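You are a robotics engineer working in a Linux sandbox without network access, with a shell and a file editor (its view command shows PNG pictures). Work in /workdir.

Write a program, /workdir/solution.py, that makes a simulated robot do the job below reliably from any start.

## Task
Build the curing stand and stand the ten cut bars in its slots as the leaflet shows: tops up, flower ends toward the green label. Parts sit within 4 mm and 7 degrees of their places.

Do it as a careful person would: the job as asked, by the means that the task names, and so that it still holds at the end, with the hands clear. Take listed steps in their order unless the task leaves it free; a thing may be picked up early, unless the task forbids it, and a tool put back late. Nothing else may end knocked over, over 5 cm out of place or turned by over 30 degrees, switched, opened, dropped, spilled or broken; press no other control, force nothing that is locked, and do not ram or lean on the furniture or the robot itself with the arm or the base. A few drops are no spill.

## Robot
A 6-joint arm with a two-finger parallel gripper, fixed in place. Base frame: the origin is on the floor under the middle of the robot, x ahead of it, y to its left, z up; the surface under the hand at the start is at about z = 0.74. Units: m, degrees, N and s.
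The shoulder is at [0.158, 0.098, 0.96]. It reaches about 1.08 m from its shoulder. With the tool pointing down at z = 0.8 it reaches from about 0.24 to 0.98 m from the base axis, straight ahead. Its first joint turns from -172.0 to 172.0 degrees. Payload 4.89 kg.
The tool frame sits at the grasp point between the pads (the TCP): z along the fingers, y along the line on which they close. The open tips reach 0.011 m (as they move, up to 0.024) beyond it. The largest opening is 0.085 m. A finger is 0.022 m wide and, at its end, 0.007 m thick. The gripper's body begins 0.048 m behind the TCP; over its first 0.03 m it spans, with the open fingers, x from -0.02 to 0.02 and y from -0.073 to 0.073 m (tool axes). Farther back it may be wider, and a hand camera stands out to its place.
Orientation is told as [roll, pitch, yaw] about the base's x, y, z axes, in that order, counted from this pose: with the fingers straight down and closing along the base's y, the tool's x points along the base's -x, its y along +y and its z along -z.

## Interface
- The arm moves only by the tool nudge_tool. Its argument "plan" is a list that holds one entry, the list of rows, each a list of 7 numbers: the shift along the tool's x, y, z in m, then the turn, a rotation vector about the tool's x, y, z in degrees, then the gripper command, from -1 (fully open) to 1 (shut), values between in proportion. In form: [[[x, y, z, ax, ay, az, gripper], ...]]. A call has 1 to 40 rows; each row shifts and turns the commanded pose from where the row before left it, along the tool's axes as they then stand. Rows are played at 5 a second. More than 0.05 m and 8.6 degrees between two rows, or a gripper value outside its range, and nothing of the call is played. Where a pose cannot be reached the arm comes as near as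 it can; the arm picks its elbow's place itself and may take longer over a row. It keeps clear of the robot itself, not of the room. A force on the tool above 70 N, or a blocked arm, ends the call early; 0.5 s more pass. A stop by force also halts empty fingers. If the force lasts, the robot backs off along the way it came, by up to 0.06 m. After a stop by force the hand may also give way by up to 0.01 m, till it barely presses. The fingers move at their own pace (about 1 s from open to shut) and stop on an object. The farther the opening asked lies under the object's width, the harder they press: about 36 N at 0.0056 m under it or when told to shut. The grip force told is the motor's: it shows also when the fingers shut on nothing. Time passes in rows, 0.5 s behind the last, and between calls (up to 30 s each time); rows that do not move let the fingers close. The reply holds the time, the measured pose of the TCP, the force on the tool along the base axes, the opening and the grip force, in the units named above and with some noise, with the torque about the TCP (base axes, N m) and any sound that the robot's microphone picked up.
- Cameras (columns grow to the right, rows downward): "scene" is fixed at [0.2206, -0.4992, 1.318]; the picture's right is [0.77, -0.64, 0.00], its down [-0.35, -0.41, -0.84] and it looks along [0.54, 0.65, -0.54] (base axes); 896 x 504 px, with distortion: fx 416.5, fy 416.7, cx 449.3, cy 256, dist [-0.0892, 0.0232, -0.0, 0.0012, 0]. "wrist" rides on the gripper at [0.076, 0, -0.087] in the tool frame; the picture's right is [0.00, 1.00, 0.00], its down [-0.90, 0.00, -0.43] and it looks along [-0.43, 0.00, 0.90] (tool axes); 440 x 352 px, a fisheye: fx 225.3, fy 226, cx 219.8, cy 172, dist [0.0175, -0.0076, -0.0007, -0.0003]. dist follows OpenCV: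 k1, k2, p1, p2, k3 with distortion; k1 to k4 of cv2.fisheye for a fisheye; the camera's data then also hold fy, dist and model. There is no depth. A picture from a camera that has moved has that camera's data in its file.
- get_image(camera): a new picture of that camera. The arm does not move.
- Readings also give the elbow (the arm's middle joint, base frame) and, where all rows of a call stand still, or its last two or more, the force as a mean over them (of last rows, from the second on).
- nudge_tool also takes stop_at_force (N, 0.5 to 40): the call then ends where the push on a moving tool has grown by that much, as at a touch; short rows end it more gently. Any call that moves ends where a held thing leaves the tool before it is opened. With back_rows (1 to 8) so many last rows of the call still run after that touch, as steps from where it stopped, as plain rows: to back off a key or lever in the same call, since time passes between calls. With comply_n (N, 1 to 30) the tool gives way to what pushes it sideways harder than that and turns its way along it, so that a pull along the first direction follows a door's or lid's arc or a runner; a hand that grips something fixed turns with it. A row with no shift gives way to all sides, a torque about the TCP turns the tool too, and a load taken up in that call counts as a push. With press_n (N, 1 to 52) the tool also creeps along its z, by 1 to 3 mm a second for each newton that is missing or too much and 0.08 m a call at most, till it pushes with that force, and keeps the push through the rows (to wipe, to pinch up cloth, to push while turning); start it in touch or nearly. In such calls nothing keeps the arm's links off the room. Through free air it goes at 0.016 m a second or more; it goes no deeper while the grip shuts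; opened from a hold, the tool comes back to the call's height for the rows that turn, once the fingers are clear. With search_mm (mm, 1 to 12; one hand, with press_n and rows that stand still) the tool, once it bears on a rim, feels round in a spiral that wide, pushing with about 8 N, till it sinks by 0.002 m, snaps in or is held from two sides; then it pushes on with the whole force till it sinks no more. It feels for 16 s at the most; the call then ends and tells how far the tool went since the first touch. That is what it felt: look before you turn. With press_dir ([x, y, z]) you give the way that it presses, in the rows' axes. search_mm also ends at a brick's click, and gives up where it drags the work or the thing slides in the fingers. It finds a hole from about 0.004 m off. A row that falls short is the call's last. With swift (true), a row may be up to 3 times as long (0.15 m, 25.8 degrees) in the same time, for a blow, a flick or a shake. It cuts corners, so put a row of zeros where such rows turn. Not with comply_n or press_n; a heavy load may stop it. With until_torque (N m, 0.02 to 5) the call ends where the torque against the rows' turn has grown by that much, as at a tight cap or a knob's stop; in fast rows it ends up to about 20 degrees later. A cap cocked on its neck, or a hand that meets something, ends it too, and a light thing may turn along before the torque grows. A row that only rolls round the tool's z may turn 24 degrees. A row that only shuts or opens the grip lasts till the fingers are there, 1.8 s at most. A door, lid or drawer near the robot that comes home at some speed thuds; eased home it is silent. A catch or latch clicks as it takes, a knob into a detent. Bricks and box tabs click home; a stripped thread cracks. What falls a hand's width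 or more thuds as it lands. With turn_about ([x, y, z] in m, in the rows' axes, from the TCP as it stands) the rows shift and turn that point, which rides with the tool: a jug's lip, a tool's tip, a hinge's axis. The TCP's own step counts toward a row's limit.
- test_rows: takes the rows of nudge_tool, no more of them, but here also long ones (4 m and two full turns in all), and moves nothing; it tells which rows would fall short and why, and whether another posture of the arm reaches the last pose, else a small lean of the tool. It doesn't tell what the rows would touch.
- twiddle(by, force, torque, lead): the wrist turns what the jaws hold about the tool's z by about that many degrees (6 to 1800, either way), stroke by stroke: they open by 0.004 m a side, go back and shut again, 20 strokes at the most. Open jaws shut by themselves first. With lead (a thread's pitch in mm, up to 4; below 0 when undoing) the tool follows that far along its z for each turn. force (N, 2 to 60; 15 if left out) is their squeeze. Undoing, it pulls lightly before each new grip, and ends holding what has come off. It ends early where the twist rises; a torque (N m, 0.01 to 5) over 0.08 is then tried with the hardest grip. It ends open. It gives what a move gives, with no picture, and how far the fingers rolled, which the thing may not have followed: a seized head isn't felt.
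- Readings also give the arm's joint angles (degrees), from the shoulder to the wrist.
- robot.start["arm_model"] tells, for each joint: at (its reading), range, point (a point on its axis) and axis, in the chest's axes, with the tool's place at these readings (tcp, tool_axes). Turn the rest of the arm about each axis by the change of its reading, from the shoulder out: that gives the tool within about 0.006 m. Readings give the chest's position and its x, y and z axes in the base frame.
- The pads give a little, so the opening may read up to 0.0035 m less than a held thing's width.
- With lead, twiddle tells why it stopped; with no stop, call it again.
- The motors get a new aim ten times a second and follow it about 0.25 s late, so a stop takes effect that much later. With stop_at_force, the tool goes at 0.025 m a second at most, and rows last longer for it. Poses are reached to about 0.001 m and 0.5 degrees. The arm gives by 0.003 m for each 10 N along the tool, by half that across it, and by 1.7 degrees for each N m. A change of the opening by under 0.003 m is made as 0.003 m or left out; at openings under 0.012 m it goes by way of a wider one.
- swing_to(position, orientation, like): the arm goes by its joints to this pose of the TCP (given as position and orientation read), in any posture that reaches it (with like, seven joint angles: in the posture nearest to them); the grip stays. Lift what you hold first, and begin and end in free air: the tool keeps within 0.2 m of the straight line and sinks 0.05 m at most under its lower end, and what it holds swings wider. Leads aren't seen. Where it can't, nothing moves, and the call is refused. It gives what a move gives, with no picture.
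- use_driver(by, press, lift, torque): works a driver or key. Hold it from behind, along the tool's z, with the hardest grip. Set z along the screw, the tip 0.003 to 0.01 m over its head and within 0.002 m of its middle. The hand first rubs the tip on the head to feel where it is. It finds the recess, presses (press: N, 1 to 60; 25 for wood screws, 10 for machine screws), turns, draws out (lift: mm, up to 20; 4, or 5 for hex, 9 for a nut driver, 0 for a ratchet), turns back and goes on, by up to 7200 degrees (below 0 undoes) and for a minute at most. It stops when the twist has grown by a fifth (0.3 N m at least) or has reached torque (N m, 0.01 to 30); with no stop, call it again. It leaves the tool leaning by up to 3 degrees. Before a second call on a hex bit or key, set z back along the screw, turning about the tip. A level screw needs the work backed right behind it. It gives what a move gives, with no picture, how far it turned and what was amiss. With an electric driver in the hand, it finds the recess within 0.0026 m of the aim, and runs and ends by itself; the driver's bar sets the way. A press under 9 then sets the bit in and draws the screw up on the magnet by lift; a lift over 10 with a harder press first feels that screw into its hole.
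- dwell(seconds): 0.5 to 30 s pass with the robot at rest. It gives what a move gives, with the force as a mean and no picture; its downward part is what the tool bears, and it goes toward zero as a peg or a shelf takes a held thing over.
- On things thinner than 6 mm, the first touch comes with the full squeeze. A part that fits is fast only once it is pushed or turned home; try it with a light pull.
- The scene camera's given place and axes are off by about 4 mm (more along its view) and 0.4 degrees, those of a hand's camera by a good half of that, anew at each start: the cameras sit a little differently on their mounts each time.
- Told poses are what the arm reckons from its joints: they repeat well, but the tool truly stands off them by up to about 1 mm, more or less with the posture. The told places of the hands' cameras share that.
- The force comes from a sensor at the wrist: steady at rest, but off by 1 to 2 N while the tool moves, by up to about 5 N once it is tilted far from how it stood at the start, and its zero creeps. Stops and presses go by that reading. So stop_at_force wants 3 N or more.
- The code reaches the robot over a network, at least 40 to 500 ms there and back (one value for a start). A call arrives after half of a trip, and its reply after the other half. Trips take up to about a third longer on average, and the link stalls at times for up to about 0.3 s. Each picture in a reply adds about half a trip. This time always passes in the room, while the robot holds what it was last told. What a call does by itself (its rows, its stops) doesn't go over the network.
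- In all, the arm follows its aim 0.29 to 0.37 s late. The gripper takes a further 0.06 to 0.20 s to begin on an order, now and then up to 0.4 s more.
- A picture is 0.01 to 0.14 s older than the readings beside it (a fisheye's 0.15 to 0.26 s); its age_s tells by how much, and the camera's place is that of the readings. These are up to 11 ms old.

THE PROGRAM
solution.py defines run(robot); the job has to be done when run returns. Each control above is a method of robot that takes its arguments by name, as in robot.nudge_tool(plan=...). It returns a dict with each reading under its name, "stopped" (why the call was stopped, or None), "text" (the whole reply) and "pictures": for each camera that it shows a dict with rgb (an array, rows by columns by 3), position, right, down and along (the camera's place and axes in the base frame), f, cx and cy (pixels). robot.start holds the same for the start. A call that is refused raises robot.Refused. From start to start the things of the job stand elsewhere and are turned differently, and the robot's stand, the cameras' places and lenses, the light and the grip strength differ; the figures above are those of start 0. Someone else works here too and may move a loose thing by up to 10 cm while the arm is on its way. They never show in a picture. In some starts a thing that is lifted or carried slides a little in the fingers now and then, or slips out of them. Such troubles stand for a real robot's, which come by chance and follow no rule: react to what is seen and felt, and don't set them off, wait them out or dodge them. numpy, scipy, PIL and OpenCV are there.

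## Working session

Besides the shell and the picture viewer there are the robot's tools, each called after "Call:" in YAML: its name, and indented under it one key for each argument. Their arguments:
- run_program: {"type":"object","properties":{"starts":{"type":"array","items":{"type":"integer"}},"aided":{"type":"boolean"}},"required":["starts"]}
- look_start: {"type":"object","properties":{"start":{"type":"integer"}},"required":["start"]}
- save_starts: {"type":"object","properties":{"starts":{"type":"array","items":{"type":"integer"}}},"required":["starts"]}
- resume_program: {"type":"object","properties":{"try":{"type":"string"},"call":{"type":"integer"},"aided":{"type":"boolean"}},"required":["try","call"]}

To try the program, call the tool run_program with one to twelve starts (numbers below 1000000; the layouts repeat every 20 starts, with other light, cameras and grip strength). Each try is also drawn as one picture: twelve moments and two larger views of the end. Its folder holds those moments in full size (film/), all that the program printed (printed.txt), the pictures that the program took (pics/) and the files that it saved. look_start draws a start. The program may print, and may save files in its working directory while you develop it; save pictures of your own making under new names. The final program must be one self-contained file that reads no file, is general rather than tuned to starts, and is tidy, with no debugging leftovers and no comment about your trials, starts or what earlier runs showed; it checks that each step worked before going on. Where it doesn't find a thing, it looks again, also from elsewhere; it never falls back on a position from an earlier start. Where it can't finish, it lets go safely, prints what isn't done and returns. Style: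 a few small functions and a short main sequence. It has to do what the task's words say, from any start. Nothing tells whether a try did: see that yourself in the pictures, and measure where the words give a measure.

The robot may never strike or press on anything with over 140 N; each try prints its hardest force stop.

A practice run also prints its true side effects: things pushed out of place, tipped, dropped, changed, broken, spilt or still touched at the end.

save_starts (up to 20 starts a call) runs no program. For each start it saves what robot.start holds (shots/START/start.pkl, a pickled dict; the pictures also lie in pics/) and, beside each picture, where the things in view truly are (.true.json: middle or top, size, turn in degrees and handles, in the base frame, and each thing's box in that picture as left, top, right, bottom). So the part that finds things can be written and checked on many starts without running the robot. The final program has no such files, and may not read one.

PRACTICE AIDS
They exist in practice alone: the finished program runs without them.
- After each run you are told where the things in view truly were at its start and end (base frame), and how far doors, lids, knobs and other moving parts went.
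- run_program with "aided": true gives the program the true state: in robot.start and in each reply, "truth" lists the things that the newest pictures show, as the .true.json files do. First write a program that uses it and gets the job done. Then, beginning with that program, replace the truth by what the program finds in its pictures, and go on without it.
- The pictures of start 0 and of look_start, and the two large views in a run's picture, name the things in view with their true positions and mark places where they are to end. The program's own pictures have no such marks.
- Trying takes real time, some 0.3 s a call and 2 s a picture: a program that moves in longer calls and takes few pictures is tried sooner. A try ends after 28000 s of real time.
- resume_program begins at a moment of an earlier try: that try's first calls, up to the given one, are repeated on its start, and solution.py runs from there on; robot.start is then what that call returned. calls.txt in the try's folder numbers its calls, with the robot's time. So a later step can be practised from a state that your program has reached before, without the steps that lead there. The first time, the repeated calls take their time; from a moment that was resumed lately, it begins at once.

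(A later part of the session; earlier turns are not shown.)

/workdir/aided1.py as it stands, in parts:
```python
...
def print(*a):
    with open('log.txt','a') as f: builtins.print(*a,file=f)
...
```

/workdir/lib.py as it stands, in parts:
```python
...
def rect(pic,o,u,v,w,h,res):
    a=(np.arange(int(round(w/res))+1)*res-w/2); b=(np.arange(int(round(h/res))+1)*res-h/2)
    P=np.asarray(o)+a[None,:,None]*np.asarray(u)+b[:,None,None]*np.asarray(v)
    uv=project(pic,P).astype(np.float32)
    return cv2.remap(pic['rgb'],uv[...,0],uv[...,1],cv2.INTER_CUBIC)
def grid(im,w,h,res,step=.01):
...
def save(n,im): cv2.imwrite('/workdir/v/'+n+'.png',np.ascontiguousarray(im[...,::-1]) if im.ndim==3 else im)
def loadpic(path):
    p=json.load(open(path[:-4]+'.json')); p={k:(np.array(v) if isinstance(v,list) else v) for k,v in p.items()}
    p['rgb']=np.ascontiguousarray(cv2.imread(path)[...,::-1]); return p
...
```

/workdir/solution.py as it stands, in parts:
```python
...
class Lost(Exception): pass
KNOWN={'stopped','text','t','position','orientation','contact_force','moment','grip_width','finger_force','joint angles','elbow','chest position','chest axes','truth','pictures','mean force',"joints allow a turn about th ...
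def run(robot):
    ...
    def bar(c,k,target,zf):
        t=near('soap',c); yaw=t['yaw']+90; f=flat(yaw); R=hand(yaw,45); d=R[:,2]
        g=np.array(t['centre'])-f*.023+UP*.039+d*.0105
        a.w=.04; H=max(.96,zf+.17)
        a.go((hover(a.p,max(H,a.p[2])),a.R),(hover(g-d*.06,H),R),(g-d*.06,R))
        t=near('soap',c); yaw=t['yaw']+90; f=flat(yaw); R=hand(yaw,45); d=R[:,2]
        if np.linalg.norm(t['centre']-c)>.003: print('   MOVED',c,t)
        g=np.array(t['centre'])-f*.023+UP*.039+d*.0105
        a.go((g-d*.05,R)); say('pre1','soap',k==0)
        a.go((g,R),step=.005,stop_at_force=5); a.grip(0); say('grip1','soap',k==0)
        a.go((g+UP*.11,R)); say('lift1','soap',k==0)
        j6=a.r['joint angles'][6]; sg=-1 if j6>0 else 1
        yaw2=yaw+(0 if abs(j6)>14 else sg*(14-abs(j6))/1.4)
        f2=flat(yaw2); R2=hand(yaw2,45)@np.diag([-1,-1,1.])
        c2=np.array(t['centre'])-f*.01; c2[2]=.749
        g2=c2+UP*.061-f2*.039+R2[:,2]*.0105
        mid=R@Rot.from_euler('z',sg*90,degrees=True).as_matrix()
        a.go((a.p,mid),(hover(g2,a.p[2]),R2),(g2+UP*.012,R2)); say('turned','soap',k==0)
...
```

View /workdir/start0/pics/000_scene.png

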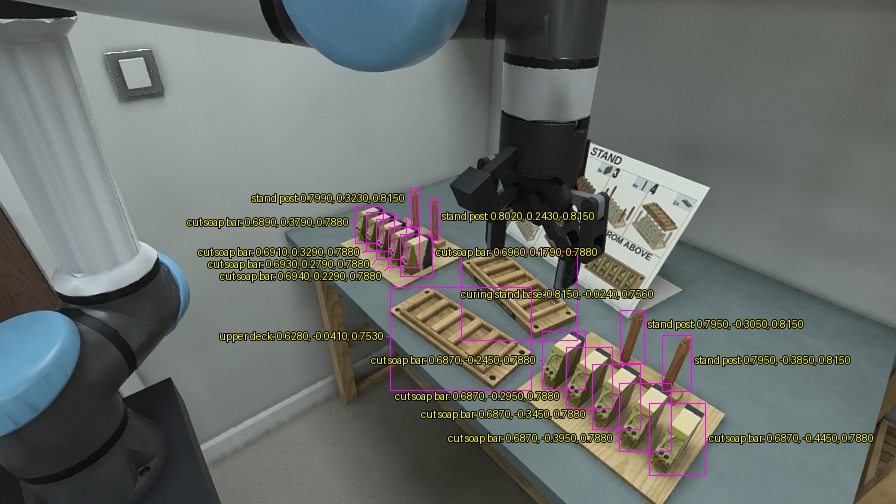

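View /workdir/start0/pics/000_wrist.png

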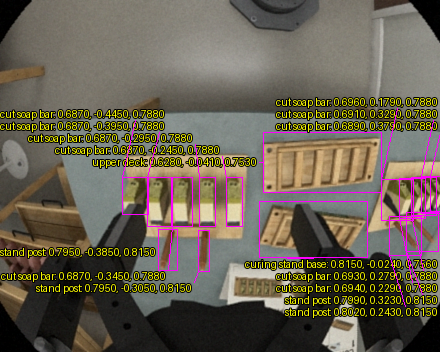

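```bash
cd /workdir && cat > /tmp/m.py <<'E'
import sys; sys.path.insert(0,'/workdir')
from lib import *
S=pickle.load(open('runs/005_start4/shots.pkl','rb'))
print([(i,s['tag']) for i,s in enumerate(S)])
ims=[s['pic']['rgb'] for s in S][:20]
while len(ims)%4: ims.append(ims[0]*0)
save('a',np.vstack([np.hstack(ims[i:i+4]) for i in range(0,len(ims),4)]))
ims=[cv2.imread(f'runs/006_start3/pics/{n}_scene.png')[...,::-1] for n in ('012','035','043','051')]
save('b',np.vstack([np.hstack(ims[:2]),np.hstack(ims[2:])]))
E
python3 /tmp/m.py
```

```text
[(0, 'pre1'), (1, 'pre2'), (2, 'over'), (3, 'over'), (4, 'pre'), (5, 'over'), (6, 'pre'), (7, 'over'), (8, 'pre'), (9, 'over'), (10, 'pre'), (11, 'over'), (12, 'pre'), (13, 'over'), (14, 'pre1'), (15, 'pre2'), (16, 'over'), (17, 'over')]
```

View /workdir/v/a.png

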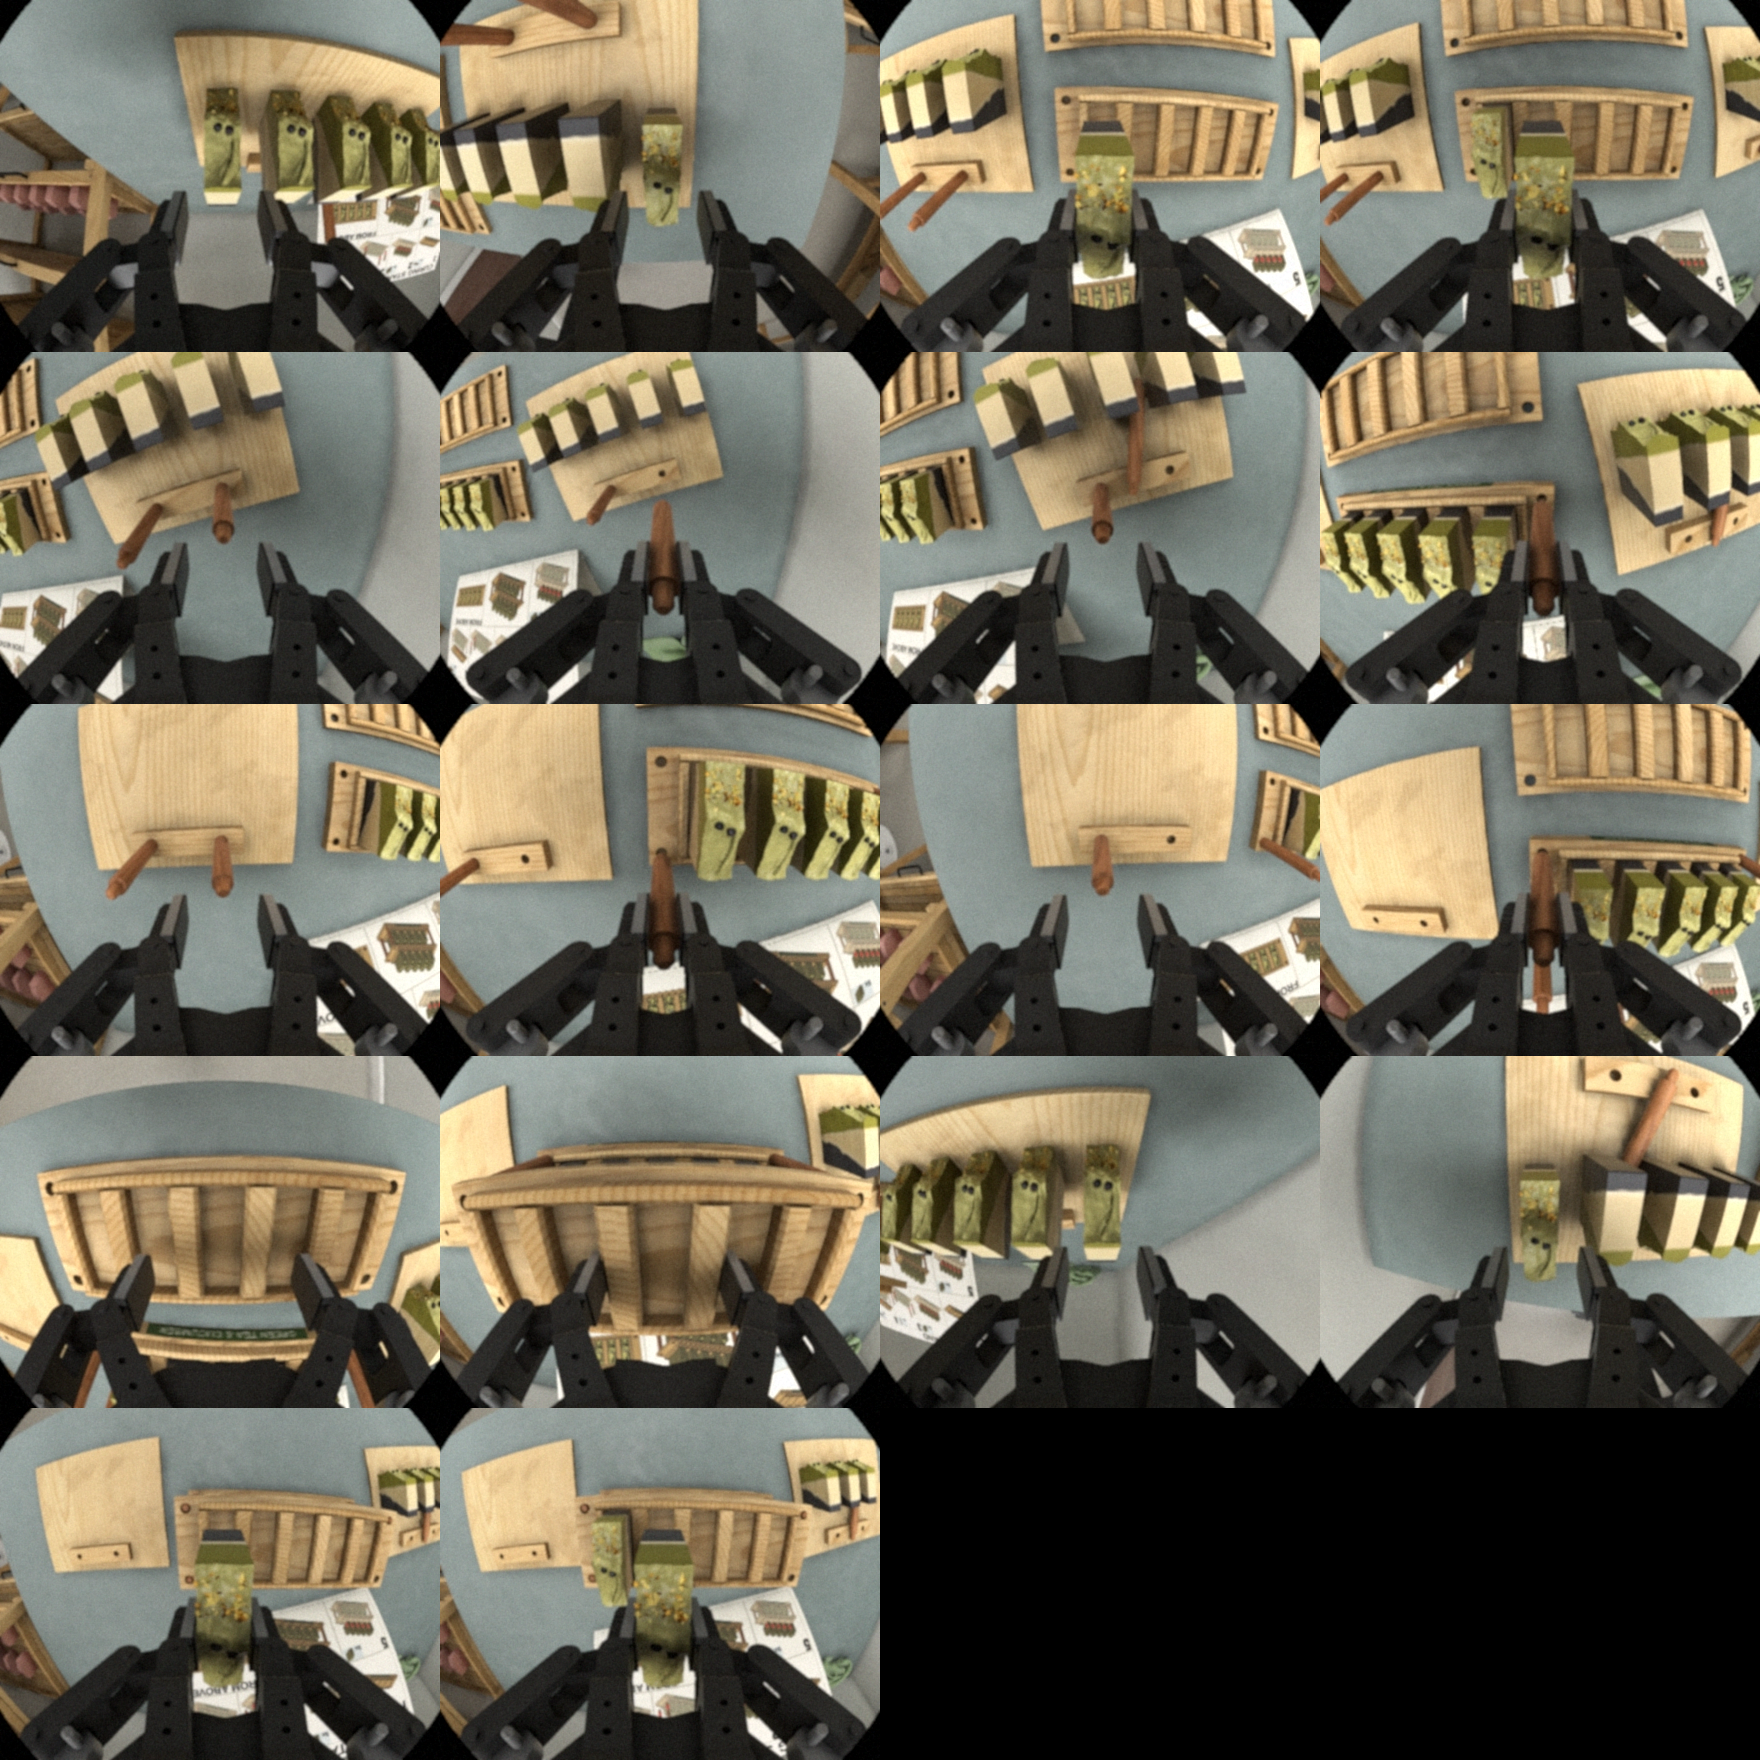

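View /workdir/v/b.png

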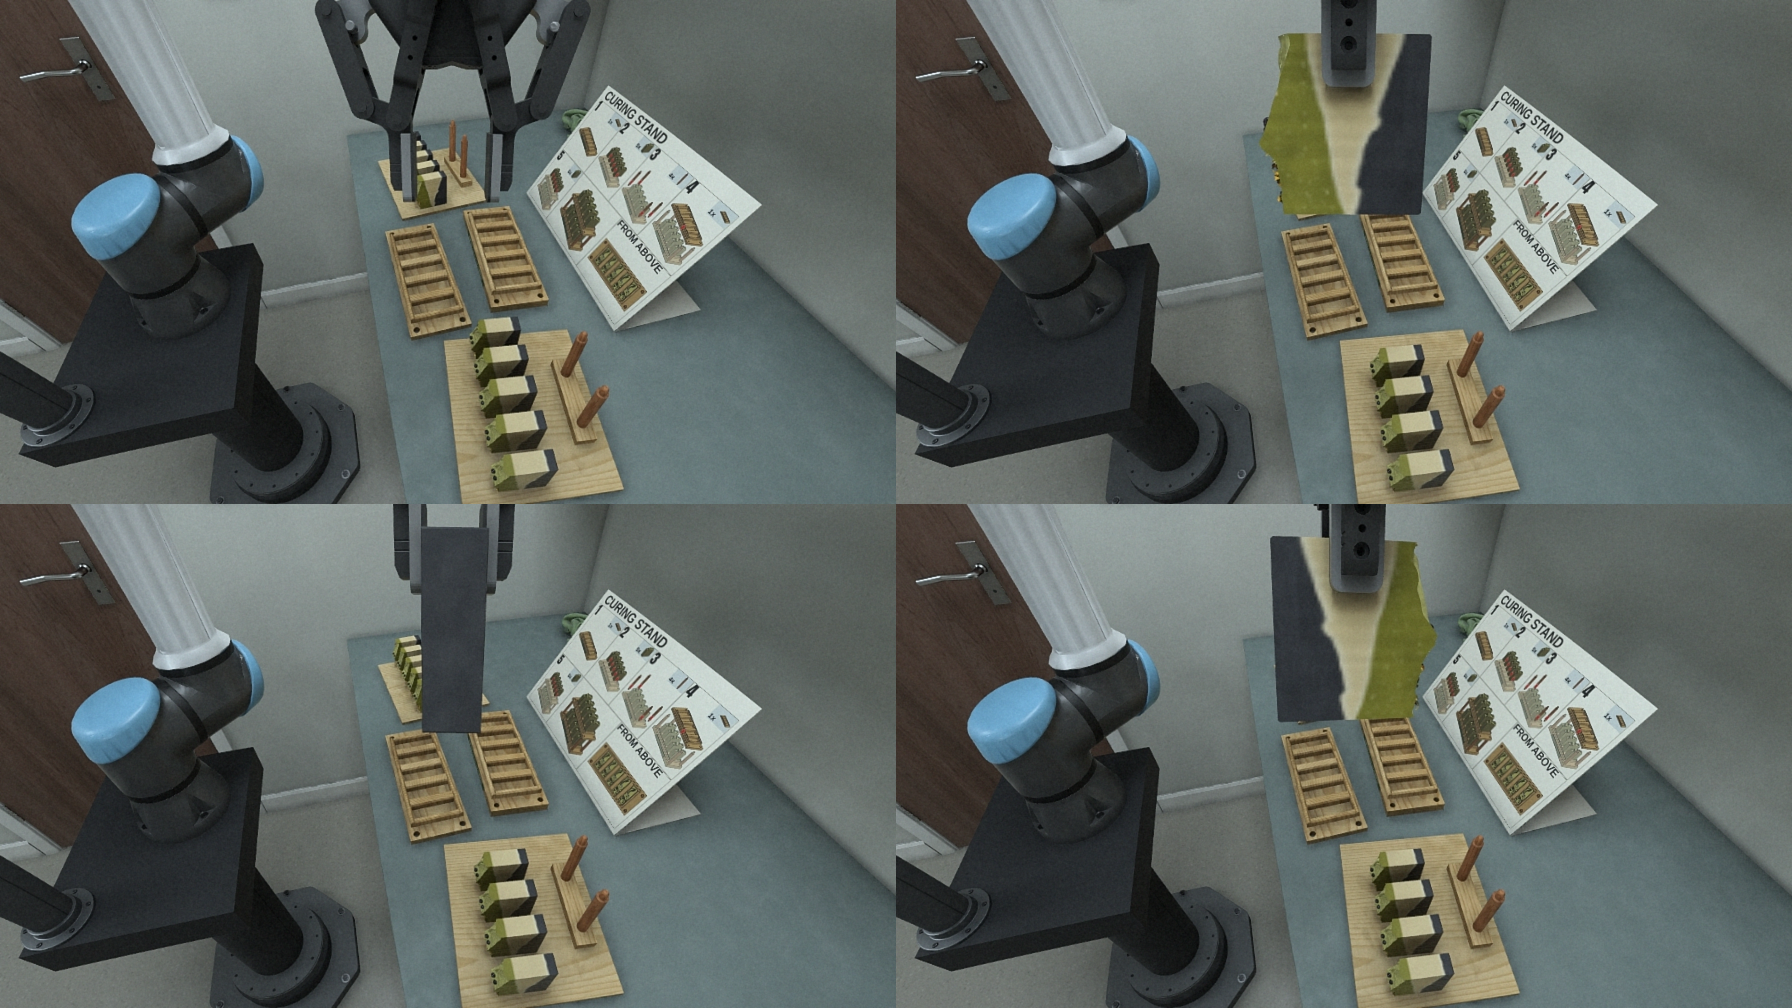

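```bash
cd /workdir && cat > /tmp/m.py <<'E'
import sys; sys.path.insert(0,'/workdir')
from lib import *
def tool(n):
    w=loadpic(f'runs/006_start3/pics/{n+1:03d}_wrist.png'); w0=loadpic('runs/006_start3/pics/000_wrist.png')
    s=pickle.load(open('shots/3/start.pkl','rb'))
    R0=Rot.from_euler('xyz',s['orientation'],degrees=True).as_matrix()@np.diag([-1.,1,-1])
    C0=np.array([w0['right'],w0['down'],w0['along']]).T; C=np.array([w['right'],w['down'],w['along']]).T
    R=C@C0.T@R0; return w['position']-R@R0.T@(w0['position']-s['position']),R
out=[]
for n in (8,12,16,20,24,35):
    pic=loadpic(f'runs/006_start3/pics/{n:03d}_scene.png'); p,R=tool(n)
    d=R.T@(pic['position']-p); print(n,d.round(3))
    if abs(d[0])>abs(d[1]): u=R[:,1]; o=p+R[:,0]*np.sign(d[0])*.011
    else: u=R[:,0]; o=p+R[:,1]*np.sign(d[1])*.0125
    o=o+R[:,2]*(.03 if n==35 else -.03)
    out.append(grid(rect(pic,o,u,R[:,2],.16,.13,.0003),.16,.13,.0003))
save('a',np.vstack([np.hstack(out[:3]),np.hstack(out[3:])]))
for i in (0,3,11):
    s=pickle.load(open(f'shots/{i}/start.pkl','rb')); print(s['chest position'],s['position'],s['orientation'],{k:np.round(v,4).tolist() for k,v in s['arm_model'].items()})
print([ (pickle.load(open(f'shots/{i}/start.pkl','rb'))['position'],pickle.load(open(f'shots/{i}/start.pkl','rb'))['chest position'][2]) for i in range(20)])
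E
python3 /tmp/m.py
```

```text
8 [-0.222  0.    -0.02 ]
12 [-0.222  0.    -0.02 ]
16 [-0.222  0.    -0.02 ]
20 [-0.222  0.    -0.02 ]
24 [-0.001 -0.261 -0.049]
35 [ 0.    -0.19   0.041]Traceback (most recent call last):
  File "/tmp/m.py", line 19, in <module>
    s=pickle.load(open(f'shots/{i}/start.pkl','rb')); print(s['chest position'],s['position'],s['orientation'],{k:np.round(v,4).tolist() for k,v in s['arm_model'].items()})
                                                                                                                  ~~~~~~~~^^^^^
    return _wrapfunc(a, 'round', decimals=decimals, out=out)
    return _wrapit(obj, method, *args, **kwds)
    result = getattr(arr, method)(*args, **kwds)
numpy._core._exceptions._UFuncOutputCastingError: Cannot cast ufunc 'multiply' output from dtype('float64') to dtype('bool') with casting rule 'same_kind'
```

View /workdir/v/a.png

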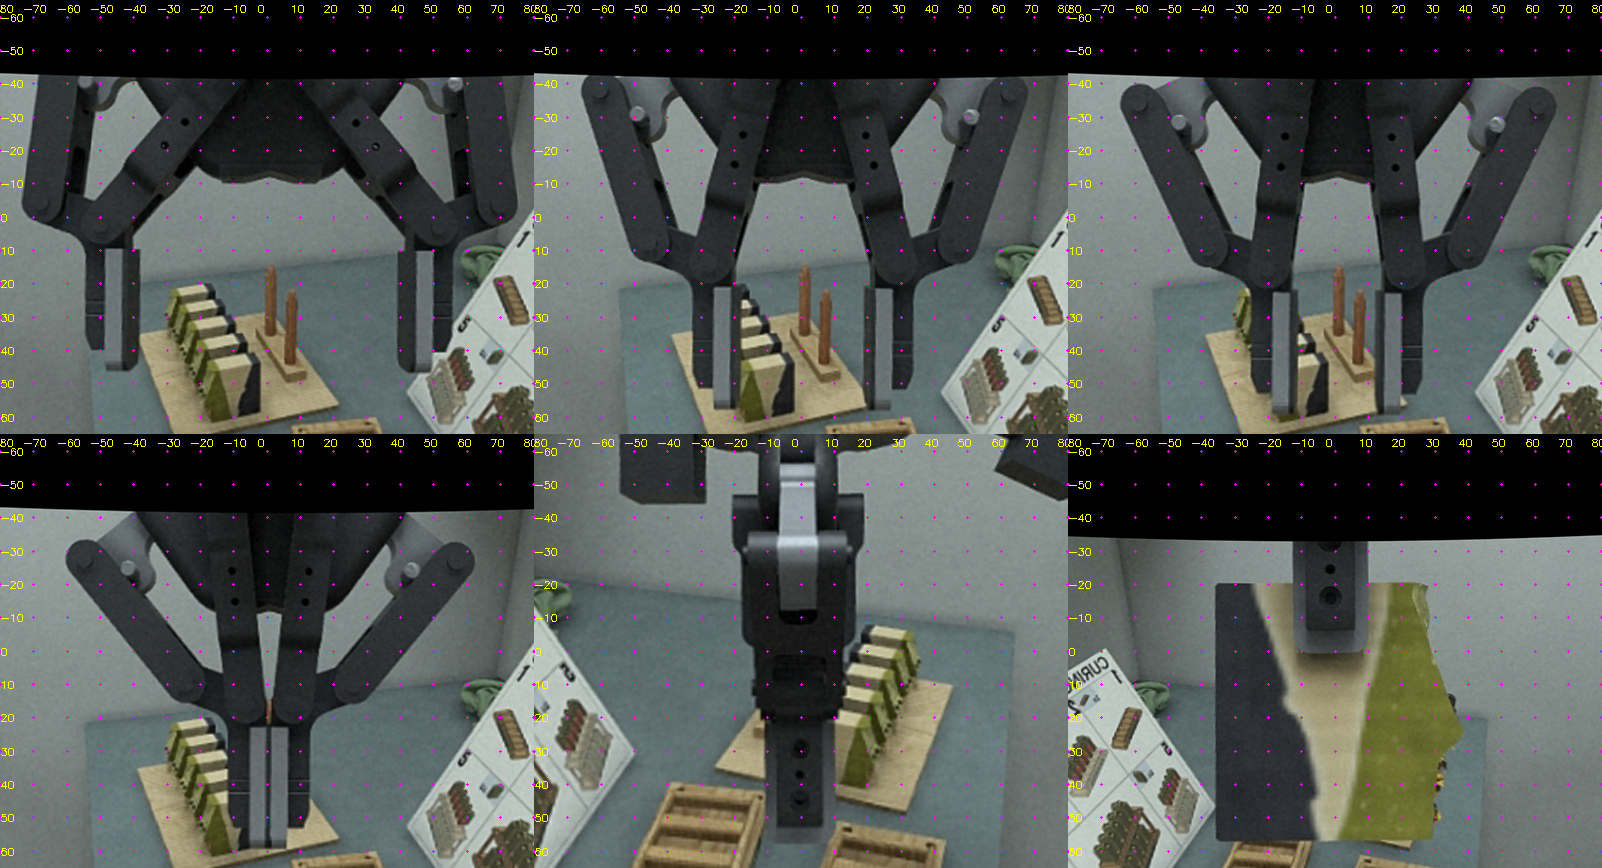

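```bash
cd /workdir && cat > /tmp/m.py <<'E'
import sys; sys.path.insert(0,'/workdir')
from lib import *
for i in (0,11):
    s=pickle.load(open(f'shots/{i}/start.pkl','rb')); print(s['chest position'],s['position'],s['orientation'],s['arm_model'])
for i in range(20):
    s=pickle.load(open(f'shots/{i}/start.pkl','rb')); print(i,s['position'],s['orientation'],s['chest position'],np.round(s['arm_model']['point'][0],3),np.round(s['pictures']['scene']['position'],2))
E
python3 /tmp/m.py
```

```text
[-0.0, -0.0, 0.96] [0.5217, -0.2717, 1.0773] [0.0, 0.0, 0.0] {'at': [-44.97, 4.35, 0.0, 95.14, 99.49, 90.0, -44.96], 'range': [[-170.0, 170.0], [-95.0, 112.0], [0.0, 0.0], [2.0, 164.0], [-66.0, 273.0], [-170.0, 170.0], [-175.0, 175.0]], 'point': [[0.06, 0.0, 0.0], [0.1575, 0.0976, 0.0], [0.1575, 0.0976, 0.0], [0.0878, -0.0178, 0.4238], [0.3613, -0.2911, 0.3592], [0.4511, -0.2012, 0.3592], [0.5218, -0.2719, 0.2592]], 'axis': [[0.0, 0.0, 1.0], [0.7067, 0.7075, 0.0], [0.0, 0.0, 0.0], [0.7067, 0.7075, 0.0], [-0.7067, -0.7075, 0.0], [-0.7075, 0.7067, -0.0001], [0.0001, 0.0, -1.0]], 'slides': [False, False, False, False, False, False, False], 'tcp': [0.5218, -0.2719, 0.1171], 'tool_axes': [[-1.0, 0.0001, -0.0001], [0.0001, 1.0, 0.0], [0.0001, 0.0, -1.0]]}
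[0.0, -0.0, 0.9602] [0.4001, 0.2285, 0.9926] [-0.1, -0.2, 0.0] {'at': [14.9, -10.62, 0.0, 122.11, 111.7, 90.13, 14.91], 'range': [[-170.0, 170.0], [-95.0, 112.0], [0.0, 0.0], [2.0, 164.0], [-66.0, 273.0], [-170.0, 170.0], [-175.0, 175.0]], 'point': [[0.06, 0.0, 0.0], [0.0245, 0.1334, 0.0], [0.0245, 0.1334, 0.0], [-0.0175, -0.0134, 0.4177], [0.335, 0.0804, 0.2741], [0.3023, 0.2032, 0.2741], [0.3994, 0.2288, 0.1745]], 'axis': [[0.0, 0.0, 1.0], [-0.2572, 0.9664, 0.0], [0.0, 0.0, 0.0], [-0.2572, 0.9664, 0.0], [0.2572, -0.9664, 0.0], [-0.9664, -0.2572, -0.0036], [0.0041, -0.0013, -1.0]], 'slides': [False, False, False, False, False, False, False], 'tcp': [0.4, 0.2286, 0.0324], 'tool_axes': [[-1.0, 0.0002, -0.0041], [0.0002, 1.0, -0.0013], [0.0041, -0.0013, -1.0]]}
0 [0.5217, -0.2717, 1.0773] [0.0, 0.0, 0.0] [-0.0, -0.0, 0.96] [0.06 0.   0.  ] [ 0.22 -0.5   1.32]
1 [0.5603, -0.0016, 1.0505] [0.0, 0.0, 0.0] [0.0001, 0.0001, 0.9598] [0.06 0.   0.  ] [ 0.22 -0.5   1.48]
2 [0.5232, 0.2003, 1.0436] [-0.1, 0.0, -0.1] [0.0001, -0.0001, 0.96] [0.06 0.   0.  ] [ 0.4  -0.5   1.48]
3 [0.4145, 0.2186, 1.039] [0.0, 0.0, 0.0] [0.0001, -0.0001, 0.9599] [0.06 0.   0.  ] [ 0.4  -0.5   1.32]
4 [0.5385, -0.2426, 1.0682] [-0.1, 0.0, 0.0] [-0.0001, 0.0002, 0.9601] [0.06 0.   0.  ] [0.4  0.5  1.32]
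5 [0.3438, -0.2784, 1.0837] [0.0, 0.0, -0.1] [0.0002, -0.0001, 0.96] [0.06 0.   0.  ] [ 0.4  -0.5   1.48]
6 [0.5342, -0.2641, 1.085] [0.1, 0.0, 0.0] [-0.0, -0.0, 0.96] [0.06 0.   0.  ] [0.4  0.5  1.48]
7 [0.551, -0.2124, 1.0746] [0.0, 0.0, 0.0] [0.0001, -0.0, 0.9602] [0.06 0.   0.  ] [ 0.4  -0.5   1.32]
8 [0.5125, 0.2276, 0.995] [0.0, 0.0, 0.0] [0.0, 0.0, 0.9599] [0.06 0.   0.  ] [ 0.22 -0.65  1.32]
9 [0.5779, 0.1227, 1.0402] [0.0, 0.1, -0.2] [-0.0001, -0.0001, 0.96] [0.06 0.   0.  ] [0.22 0.5  1.48]
10 [0.5149, -0.1605, 1.0478] [0.0, 0.0, 0.0] [-0.0001, 0.0001, 0.9602] [0.06 0.   0.  ] [ 0.22 -0.65  1.32]
11 [0.4001, 0.2285, 0.9926] [-0.1, -0.2, 0.0] [0.0, -0.0, 0.9602] [0.06 0.   0.  ] [ 0.4  -0.5   1.32]
12 [0.3649, 0.2947, 1.057] [0.0, 0.0, 0.0] [0.0001, -0.0001, 0.9601] [0.06 0.   0.  ] [0.4  0.5  1.32]
13 [0.5622, -0.3, 1.083] [0.0, 0.0, 0.0] [0.0, -0.0003, 0.9599] [0.06 0.   0.  ] [0.4  0.5  1.48]
14 [0.5729, 0.2699, 1.0214] [0.0, 0.0, -0.1] [-0.0, 0.0, 0.96] [0.06 0.   0.  ] [ 0.22 -0.5   1.48]
15 [0.4357, 0.2562, 1.0707] [0.0, 0.0, 0.0] [0.0001, -0.0, 0.9601] [0.06 0.   0.  ] [ 0.4  -0.5   1.48]
16 [0.4941, -0.29, 1.0795] [0.0, 0.0, 0.0] [0.0002, 0.0, 0.9601] [0.06 0.   0.  ] [0.4  0.5  1.48]
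17 [0.431, 0.3603, 1.0123] [0.0, 0.0, 0.0] [-0.0001, -0.0, 0.96] [0.06 0.   0.  ] [ 0.4  -0.65  1.48]
18 [0.4606, -0.0245, 1.004] [0.0, 0.0, 0.0] [-0.0, -0.0001, 0.9601] [0.06 0.   0.  ] [ 0.4  -0.5   1.32]
19 [0.5604, -0.0089, 1.0834] [-0.1, -0.1, 0.0] [0.0, 0.0, 0.96] [0.06 0.   0.  ] [ 0.4  -0.65  1.32]
```

```bash
mkdir -p /workdir/src && cd /workdir
cat > src/a_base.py <<'E'
"""Build the curing stand and stand the ten soap bars in it.

The wrist camera fits shape and colour models of the parts; a planner picks
grasps and routes that clear them; every step is checked by sight and feel.
Poses are 4 x 4 matrices in the base frame, in metres and degrees.
"""
import itertools

import cv2
import numpy as np
from scipy.optimize import minimize
from scipy.spatial.transform import Rotation

TABLE = 0.74
WIDEST = 0.085
SHOULDER = np.array([0.06, 0.0, 0.96])
UPPER_ARM, FOREARM, WRIST_SIDE, WRIST_LINK, HAND_LENGTH = 0.425, 0.392, 0.134, 0.1, 0.242


class Trouble(Exception):
    """A step did not go as expected."""


# ---------------------------------------------------------------- geometry

def frame(position=(0, 0, 0), axes=np.eye(3)):
    position, axes = np.asarray(position), np.asarray(axes)
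    pose = np.zeros(np.broadcast_shapes(position.shape[:-1], axes.shape[:-2]) + (4, 4))
    pose[..., :3, :3], pose[..., :3, 3], pose[..., 3, 3] = axes, position, 1
    return pose


def turn(order, *degrees):
    """All combinations of turns about the named fixed axes."""
    angles = np.stack(np.meshgrid(*degrees, indexing="ij"), -1).reshape(-1, len(order))
    return frame(axes=Rotation.from_euler(order, angles, degrees=True).as_matrix()).squeeze()


def twist(step):
    """The pose for a shift and a rotation vector in degrees."""
    return frame(step[..., :3], Rotation.from_rotvec(step[..., 3:], degrees=True).as_matrix())


def raised(pose, height):
    return frame((0, 0, height)) @ pose


def carry(pose, points):
    return points @ pose[..., :3, :3].swapaxes(-1, -2) + pose[..., None, :3, 3]


def unit(vectors):
    return vectors / np.linalg.norm(vectors, axis=-1, keepdims=True)


def apart(a, b):
    """Distance and angle between poses."""
    cosine = ((a[..., :3, :3] * b[..., :3, :3]).sum((-1, -2)) - 1) / 2
    return np.linalg.norm(a[..., :3, 3] - b[..., :3, 3], axis=-1), np.degrees(np.arccos(np.clip(cosine, -1, 1)))


inverse = np.linalg.inv
DOWN = turn("y", 180)


# ---------------------------------------------------------------- the arm

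def wrist_axes(position, along):
    """The axes of the first two wrist joints for a tool position and direction."""
    x, y, _ = np.moveaxis(position - HAND_LENGTH * along - SHOULDER, -1, 0)
    swing = np.arctan2(y, x) - np.arcsin(np.minimum(WRIST_SIDE / np.hypot(x, y), 1))
    side = np.stack([-np.sin(swing), np.cos(swing), 0 * swing], -1)
    return side, unit(np.cross(along, side))


def last_joint(pose):
    out = wrist_axes(pose[..., :3, 3], pose[..., :3, 2])[1]
    return np.arctan2((out * pose[..., :3, 1]).sum(-1), -(out * pose[..., :3, 0]).sum(-1))


def between(a, b, step):
    """Poses on the straight way from a to b, with the last joint inside its range."""
    for count in itertools.count(int(apart(a, b)[0] / step) + 2):
        position = np.linspace(a[:3, 3], b[:3, 3], count)
        along = unit(np.linspace(a[:3, 2], b[:3, 2], count))
        roll = np.linspace(last_joint(a), last_joint(b), count)[:, None]
        out = wrist_axes(position, along)[1]
        x = -out * np.cos(roll) - np.cross(along, out) * np.sin(roll)
        way = frame(position, np.stack([x, np.cross(along, x), along], -1))
        if apart(way[:-1], way[1:])[1].max() < 8.4:
            return way[1:]


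class Arm:
    def __init__(self, robot):
        self.robot, self.opening = robot, WIDEST
        self.note(robot.start)
        self.aim = self.pose

    def note(self, reply):
        self.pose = frame(reply["position"]) @ turn("xyz", *reply["orientation"]) @ DOWN
        self.width = reply["grip_width"]

    def play(self, rows, **options):
        grip = 1 - 2 * self.opening / WIDEST
        reply = self.robot.nudge_tool(plan=[[[*map(float, row), grip] for row in rows]], **options)
        self.note(reply)
        return reply["stopped"]

    def grip(self, opening):
        self.opening = float(opening)
        self.play(np.zeros((1, 6)))

    def move(self, *goals, step=0.035, touch=None):
        """Go through the goals. With touch, stop at that force and tell whether it was felt."""
        way = np.concatenate([[self.aim]] + [between(a, b, step) for a, b in zip((self.aim,) + goals, goals)])
        steps = inverse(way[:-1]) @ way[1:]
        rows = np.c_[steps[:, :3, 3], Rotation.from_matrix(steps[:, :3, :3]).as_rotvec(degrees=True)]
        rows = np.r_[rows, np.zeros((0 if touch else 2, 6))]
        for first in range(0, len(rows), 40):
            stopped = self.play(rows[first:first + 40], **({"stop_at_force": touch} if touch else {}))
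            if stopped:
                break
        distance, angle = apart(self.pose, way[-1])
        self.aim = between(self.pose, way[-1], 1)[0] if distance < 0.0012 and angle < 0.6 else self.pose
        if stopped and "as was asked" in stopped:
            self.aim = frame(self.pose[:3, 3], way[-1, :3, :3])
            return True
        if stopped or distance > 0.01:
            self.aim = self.pose
            raise Trouble(stopped or "the arm fell short of its goal")
        return False
E
cat > src/collect1.py <<'E'

import pickle
def run(robot):
    arm=Arm(robot); shots=[]; truth={}
    def shot(tag):
        q=robot.get_image(camera='wrist'); shots.append(dict(tag=tag,pic=dict(q['pictures']['wrist']),truth=q['truth'],pose=arm.pose,aim=arm.aim,w=arm.width))
        for t in q['truth']: truth[(t['name'],tuple(np.round(t['centre'],2)))]=t
    def reach(T):
        side,out=wrist_axes(T[:3,3],T[:3,2]); v=T[:3,3]-HAND_LENGTH*T[:3,2]-WRIST_LINK*out-WRIST_SIDE*side-SHOULDER
        return .3<np.linalg.norm(v)<.8
    def orbit(spot,z,tag,leans=(12,0)):
        az=np.degrees(np.arctan2(spot[1],spot[0]))-12
        yaws=[-90,0,85,160]
        if last_joint(arm.pose)<-.5: yaws=yaws[::-1]
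        for yaw in yaws:
            for lean,back in itertools.product(leans,(0,)):
                T=frame((spot[0],spot[1],z))@turn('z',az+yaw)@frame((.04-(z-.77)*np.tan(np.radians(lean+20)),0,0))@turn('y',-lean)@DOWN
                if reach(T): break
            while not reach(T): T=frame((-.01 if T[0,3]>.5 else .01,0,0))@T
            arm.move(T); shot(tag)
    try:
        orbit((.68,0),1.1,'wide',(0,))
        g=lambda n:np.array([t['centre'] for t in truth.values() if n in t['name']])
        bars=g('soap'); mid=(g('base')[0]+g('deck')[0])/2
        for tag,s in (('R',bars[bars[:,1]<mid[1]].mean(0)+[.033,0,0]),('M',mid),('L',bars[bars[:,1]>mid[1]].mean(0)+[.033,0,0])):
            orbit(s,.94,tag)
    finally:
        pickle.dump(shots,open('shots.pkl','wb'))
E
cat src/a_base.py src/collect1.py > solution.py; python3 -c "
import solution as s,numpy as np
a=s.frame((.5,-.27,1.07))@s.DOWN; b=s.frame((.7,.2,.9))@s.turn('yz',-30,160)@s.DOWN
w=s.between(a,b,.035); print(len(w),np.abs(w[-1]-b).max(),np.degrees(s.last_joint(a)))"
```

```text
22 2.220446049250313e-16 -46.57940099842357
```

Call:
run_program:
  starts: [0,2,11]
  aided: true

```text
start 0: the program ran to its end; ended at 55 s after 32 calls; force stops 0; side effects: none; picture: runs/007_start0/film.png
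truly, at the start (base frame, m): curing stand base middle [0.815, -0.024, 0.756], turned -101.0 degrees; upper deck middle [0.628, -0.041, 0.753], turned -85.0 degrees; cut soap bar middle [0.689, 0.379, 0.788], turned -88.0 degrees; cut soap bar middle [0.691, 0.329, 0.788], turned -88.0 degrees; cut soap bar middle [0.693, 0.279, 0.788], turned -88.0 degrees; cut soap bar middle [0.694, 0.229, 0.788], turned -88.0 degrees; cut soap bar middle [0.696, 0.179, 0.788], turned -88.0 degrees; stand post middle [0.799, 0.323, 0.815], turned -88.0 degrees; stand post middle [0.802, 0.243, 0.815], turned -88.0 degrees; cut soap bar middle [0.687, -0.245, 0.788], turned -90.0 degrees; cut soap bar middle [0.687, -0.295, 0.788], turned -90.0 degrees; cut soap bar middle [0.687, -0.345, 0.788], turned -90.0 degrees; cut soap bar middle [0.687, -0.395, 0.788], turned -90.0 degrees; cut soap bar middle [0.687, -0.445, 0.788], turned -90.0 degrees; stand post middle [0.795, -0.305, 0.815], turned -90.0 degrees; stand post middle [0.795, -0.385, 0.815], turned -90.0 degrees
truly, at the end (base frame, m): curing stand base middle [0.815, -0.024, 0.756], turned -101.0 degrees; upper deck middle [0.628, -0.041, 0.753], turned -85.0 degrees; cut soap bar middle [0.689, 0.379, 0.788], turned -88.0 degrees; cut soap bar middle [0.691, 0.329, 0.788], turned -88.0 degrees; cut soap bar middle [0.693, 0.279, 0.788], turned -88.0 degrees; cut soap bar middle [0.694, 0.229, 0.788], turned -88.0 degrees; cut soap bar middle [0.696, 0.179, 0.788], turned -88.0 degrees; stand post middle [0.799, 0.323, 0.815], turned -88.0 degrees; stand post middle [0.802, 0.243, 0.815], turned -88.0 degrees; cut soap bar middle [0.687, -0.245, 0.788], turned -90.0 degrees; cut soap bar middle [0.687, -0.295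, 0.788], turned -90.0 degrees; cut soap bar middle [0.687, -0.345, 0.788], turned -90.0 degrees; cut soap bar middle [0.687, -0.395, 0.788], turned -90.0 degrees; cut soap bar middle [0.687, -0.445, 0.788], turned -90.0 degrees; stand post middle [0.795, -0.305, 0.815], turned -90.0 degrees; stand post middle [0.795, -0.385, 0.815], turned -90.0 degrees

start 2: the program ran to its end; ended at 66 s after 32 calls; force stops 0; side effects: none; picture: runs/007_start2/film.png
truly, at the start (base frame, m): curing stand base middle [0.669, 0.067, 0.756], turned -91.0 degrees; upper deck middle [0.519, 0.058, 0.753], turned -85.0 degrees; cut soap bar middle [0.616, 0.474, 0.788], turned -89.0 degrees; cut soap bar middle [0.616, 0.424, 0.788], turned -89.0 degrees; cut soap bar middle [0.617, 0.374, 0.788], turned -89.0 degrees; cut soap bar middle [0.617, 0.324, 0.788], turned -89.0 degrees; cut soap bar middle [0.618, 0.274, 0.788], turned -89.0 degrees; stand post middle [0.725, 0.415, 0.815], turned -89.0 degrees; stand post middle [0.725, 0.335, 0.815], turned -89.0 degrees; cut soap bar middle [0.589, -0.139, 0.788], turned -90.0 degrees; cut soap bar middle [0.589, -0.189, 0.788], turned -90.0 degrees; cut soap bar middle [0.59, -0.239, 0.788], turned -90.0 degrees; cut soap bar middle [0.59, -0.289, 0.788], turned -90.0 degrees; cut soap bar middle [0.59, -0.339, 0.788], turned -90.0 degrees; stand post middle [0.698, -0.199, 0.815], turned -90.0 degrees; stand post middle [0.698, -0.279, 0.815], turned -90.0 degrees
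truly, at the end (base frame, m): curing stand base middle [0.669, 0.067, 0.756], turned -91.0 degrees; upper deck middle [0.519, 0.058, 0.753], turned -85.0 degrees; cut soap bar middle [0.616, 0.474, 0.788], turned -89.0 degrees; cut soap bar middle [0.616, 0.424, 0.788], turned -89.0 degrees; cut soap bar middle [0.617, 0.374, 0.788], turned -89.0 degrees; cut soap bar middle [0.617, 0.324, 0.788], turned -89.0 degrees; cut soap bar middle [0.618, 0.274, 0.788], turned -89.0 degrees; stand post middle [0.725, 0.415, 0.815], turned -89.0 degrees; stand post middle [0.725, 0.335, 0.815], turned -89.0 degrees; cut soap bar middle [0.589, -0.139, 0.788], turned -90.0 degrees; cut soap bar middle [0.589, -0.189, 0.788], turned -90.0 degrees; cut soap bar middle [0.59, -0.239, 0.788], turned -90.0 degrees; cut soap bar middle [0.59, -0.289, 0.788], turned -90.0 degrees; cut soap bar middle [0.59, -0.339, 0.788], turned -90.0 degrees; stand post middle [0.698, -0.199, 0.815], turned -90.0 degrees; stand post middle [0.698, -0.279, 0.815], turned -90.0 degrees

start 11: the program ran to its end; ended at 62 s after 32 calls; force stops 0; side effects: none; picture: runs/007_start11/film.png
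truly, at the start (base frame, m): curing stand base middle [0.83, -0.077, 0.756], turned -93.0 degrees; upper deck middle [0.671, -0.08, 0.753], turned -82.0 degrees; cut soap bar middle [0.757, 0.316, 0.788], turned -92.0 degrees; cut soap bar middle [0.755, 0.266, 0.788], turned -92.0 degrees; cut soap bar middle [0.753, 0.217, 0.788], turned -92.0 degrees; cut soap bar middle [0.752, 0.167, 0.788], turned -92.0 degrees; cut soap bar middle [0.75, 0.117, 0.788], turned -92.0 degrees; stand post middle [0.863, 0.252, 0.815], turned -92.0 degrees; stand post middle [0.86, 0.172, 0.815], turned -92.0 degrees; cut soap bar middle [0.754, -0.29, 0.788], turned -87.0 degrees; cut soap bar middle [0.756, -0.339, 0.788], turned -87.0 degrees; cut soap bar middle [0.759, -0.389, 0.788], turned -87.0 degrees; cut soap bar middle [0.761, -0.439, 0.788], turned -87.0 degrees; cut soap bar middle [0.763, -0.489, 0.788], turned -87.0 degrees; stand post middle [0.865, -0.345, 0.815], turned -87.0 degrees; stand post middle [0.869, -0.424, 0.815], turned -87.0 degrees
truly, at the end (base frame, m): curing stand base middle [0.83, -0.077, 0.756], turned -93.0 degrees; upper deck middle [0.671, -0.08, 0.753], turned -82.0 degrees; cut soap bar middle [0.757, 0.316, 0.788], turned -92.0 degrees; cut soap bar middle [0.755, 0.266, 0.788], turned -92.0 degrees; cut soap bar middle [0.753, 0.217, 0.788], turned -92.0 degrees; cut soap bar middle [0.752, 0.167, 0.788], turned -92.0 degrees; cut soap bar middle [0.75, 0.117, 0.788], turned -92.0 degrees; stand post middle [0.863, 0.252, 0.815], turned -92.0 degrees; stand post middle [0.86, 0.172, 0.815], turned -92.0 degrees; cut soap bar middle [0.754, -0.29, 0.788], turned -87.0 degrees; cut soap bar middle [0.756, -0.339, 0.788],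 turned -87.0 degrees; cut soap bar middle [0.759, -0.389, 0.788], turned -87.0 degrees; cut soap bar middle [0.761, -0.439, 0.788], turned -87.0 degrees; cut soap bar middle [0.763, -0.489, 0.788], turned -87.0 degrees; stand post middle [0.865, -0.345, 0.815], turned -87.0 degrees; stand post middle [0.869, -0.424, 0.815], turned -87.0 degrees
```

```bash
cd /workdir && cat > /tmp/m.py <<'E'
import sys; sys.path.insert(0,'/workdir')
from lib import *
S=pickle.load(open('runs/007_start2/shots.pkl','rb'))
ims=[s['pic']['rgb'] for s in S]
save('a',np.vstack([np.hstack(ims[i:i+4]) for i in range(0,len(ims),4)]))
print({k:v for k,v in S[1]['pic'].items() if k!='rgb'}); print(S[1]['truth'][:3])
for s in S: print(np.round((s['pose']-s['aim'])[:3,3]*1000,1),end=' ')
E
python3 /tmp/m.py
```

```text
{'position': array([0.5275, 0.0312, 1.1868]), 'right': array([0.208 , 0.9781, 0.005 ]), 'down': array([ 0.8818, -0.1897,  0.4317]), 'along': array([ 0.4232, -0.0854, -0.902 ]), 'f': 225.3, 'cx': 219.8, 'cy': 172.0, 'fy': 226.0, 'dist': array([ 0.0175, -0.0076, -0.0007, -0.0003]), 'model': 'fisheye', 'age_s': 0.214}
[{'name': 'curing stand base', 'centre': [0.669, 0.067, 0.756], 'size': [0.28, 0.11, 0.032], 'yaw': -91.0, 'tilt': 0, 'foot_top_z': [0.74, 0.772]}, {'name': 'upper deck', 'centre': [0.519, 0.058, 0.753], 'size': [0.28, 0.11, 0.026], 'yaw': -85.0, 'tilt': 0, 'foot_top_z': [0.74, 0.766]}, {'name': 'cut soap bar', 'centre': [0.616, 0.474, 0.788], 'size': [0.025, 0.078, 0.076], 'yaw': -89.0, 'tilt': 90, 'foot_top_z': [0.749, 0.827]}]
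[-0.7  0.5 -0.3] [-0.1  0.1 -0.2] [0. 0. 0.] [0.6 0.7 0.1] [0. 0. 0.] [-0.4 -0.6  0. ] [-0.6 -0.4  0.1] [-0.4  0.6 -0.3] [ 0.1 -0.1 -0.5] [-0.  -0.  -0.3] [-0.2 -0.3 -0.4] [ 0.4 -0.3 -0.5] [ 0.3  0.4 -0.6] [-0.   0.1 -0.2] [ 0.3  0.5 -0.5] [ 0.5 -0.2 -0.4] 
```

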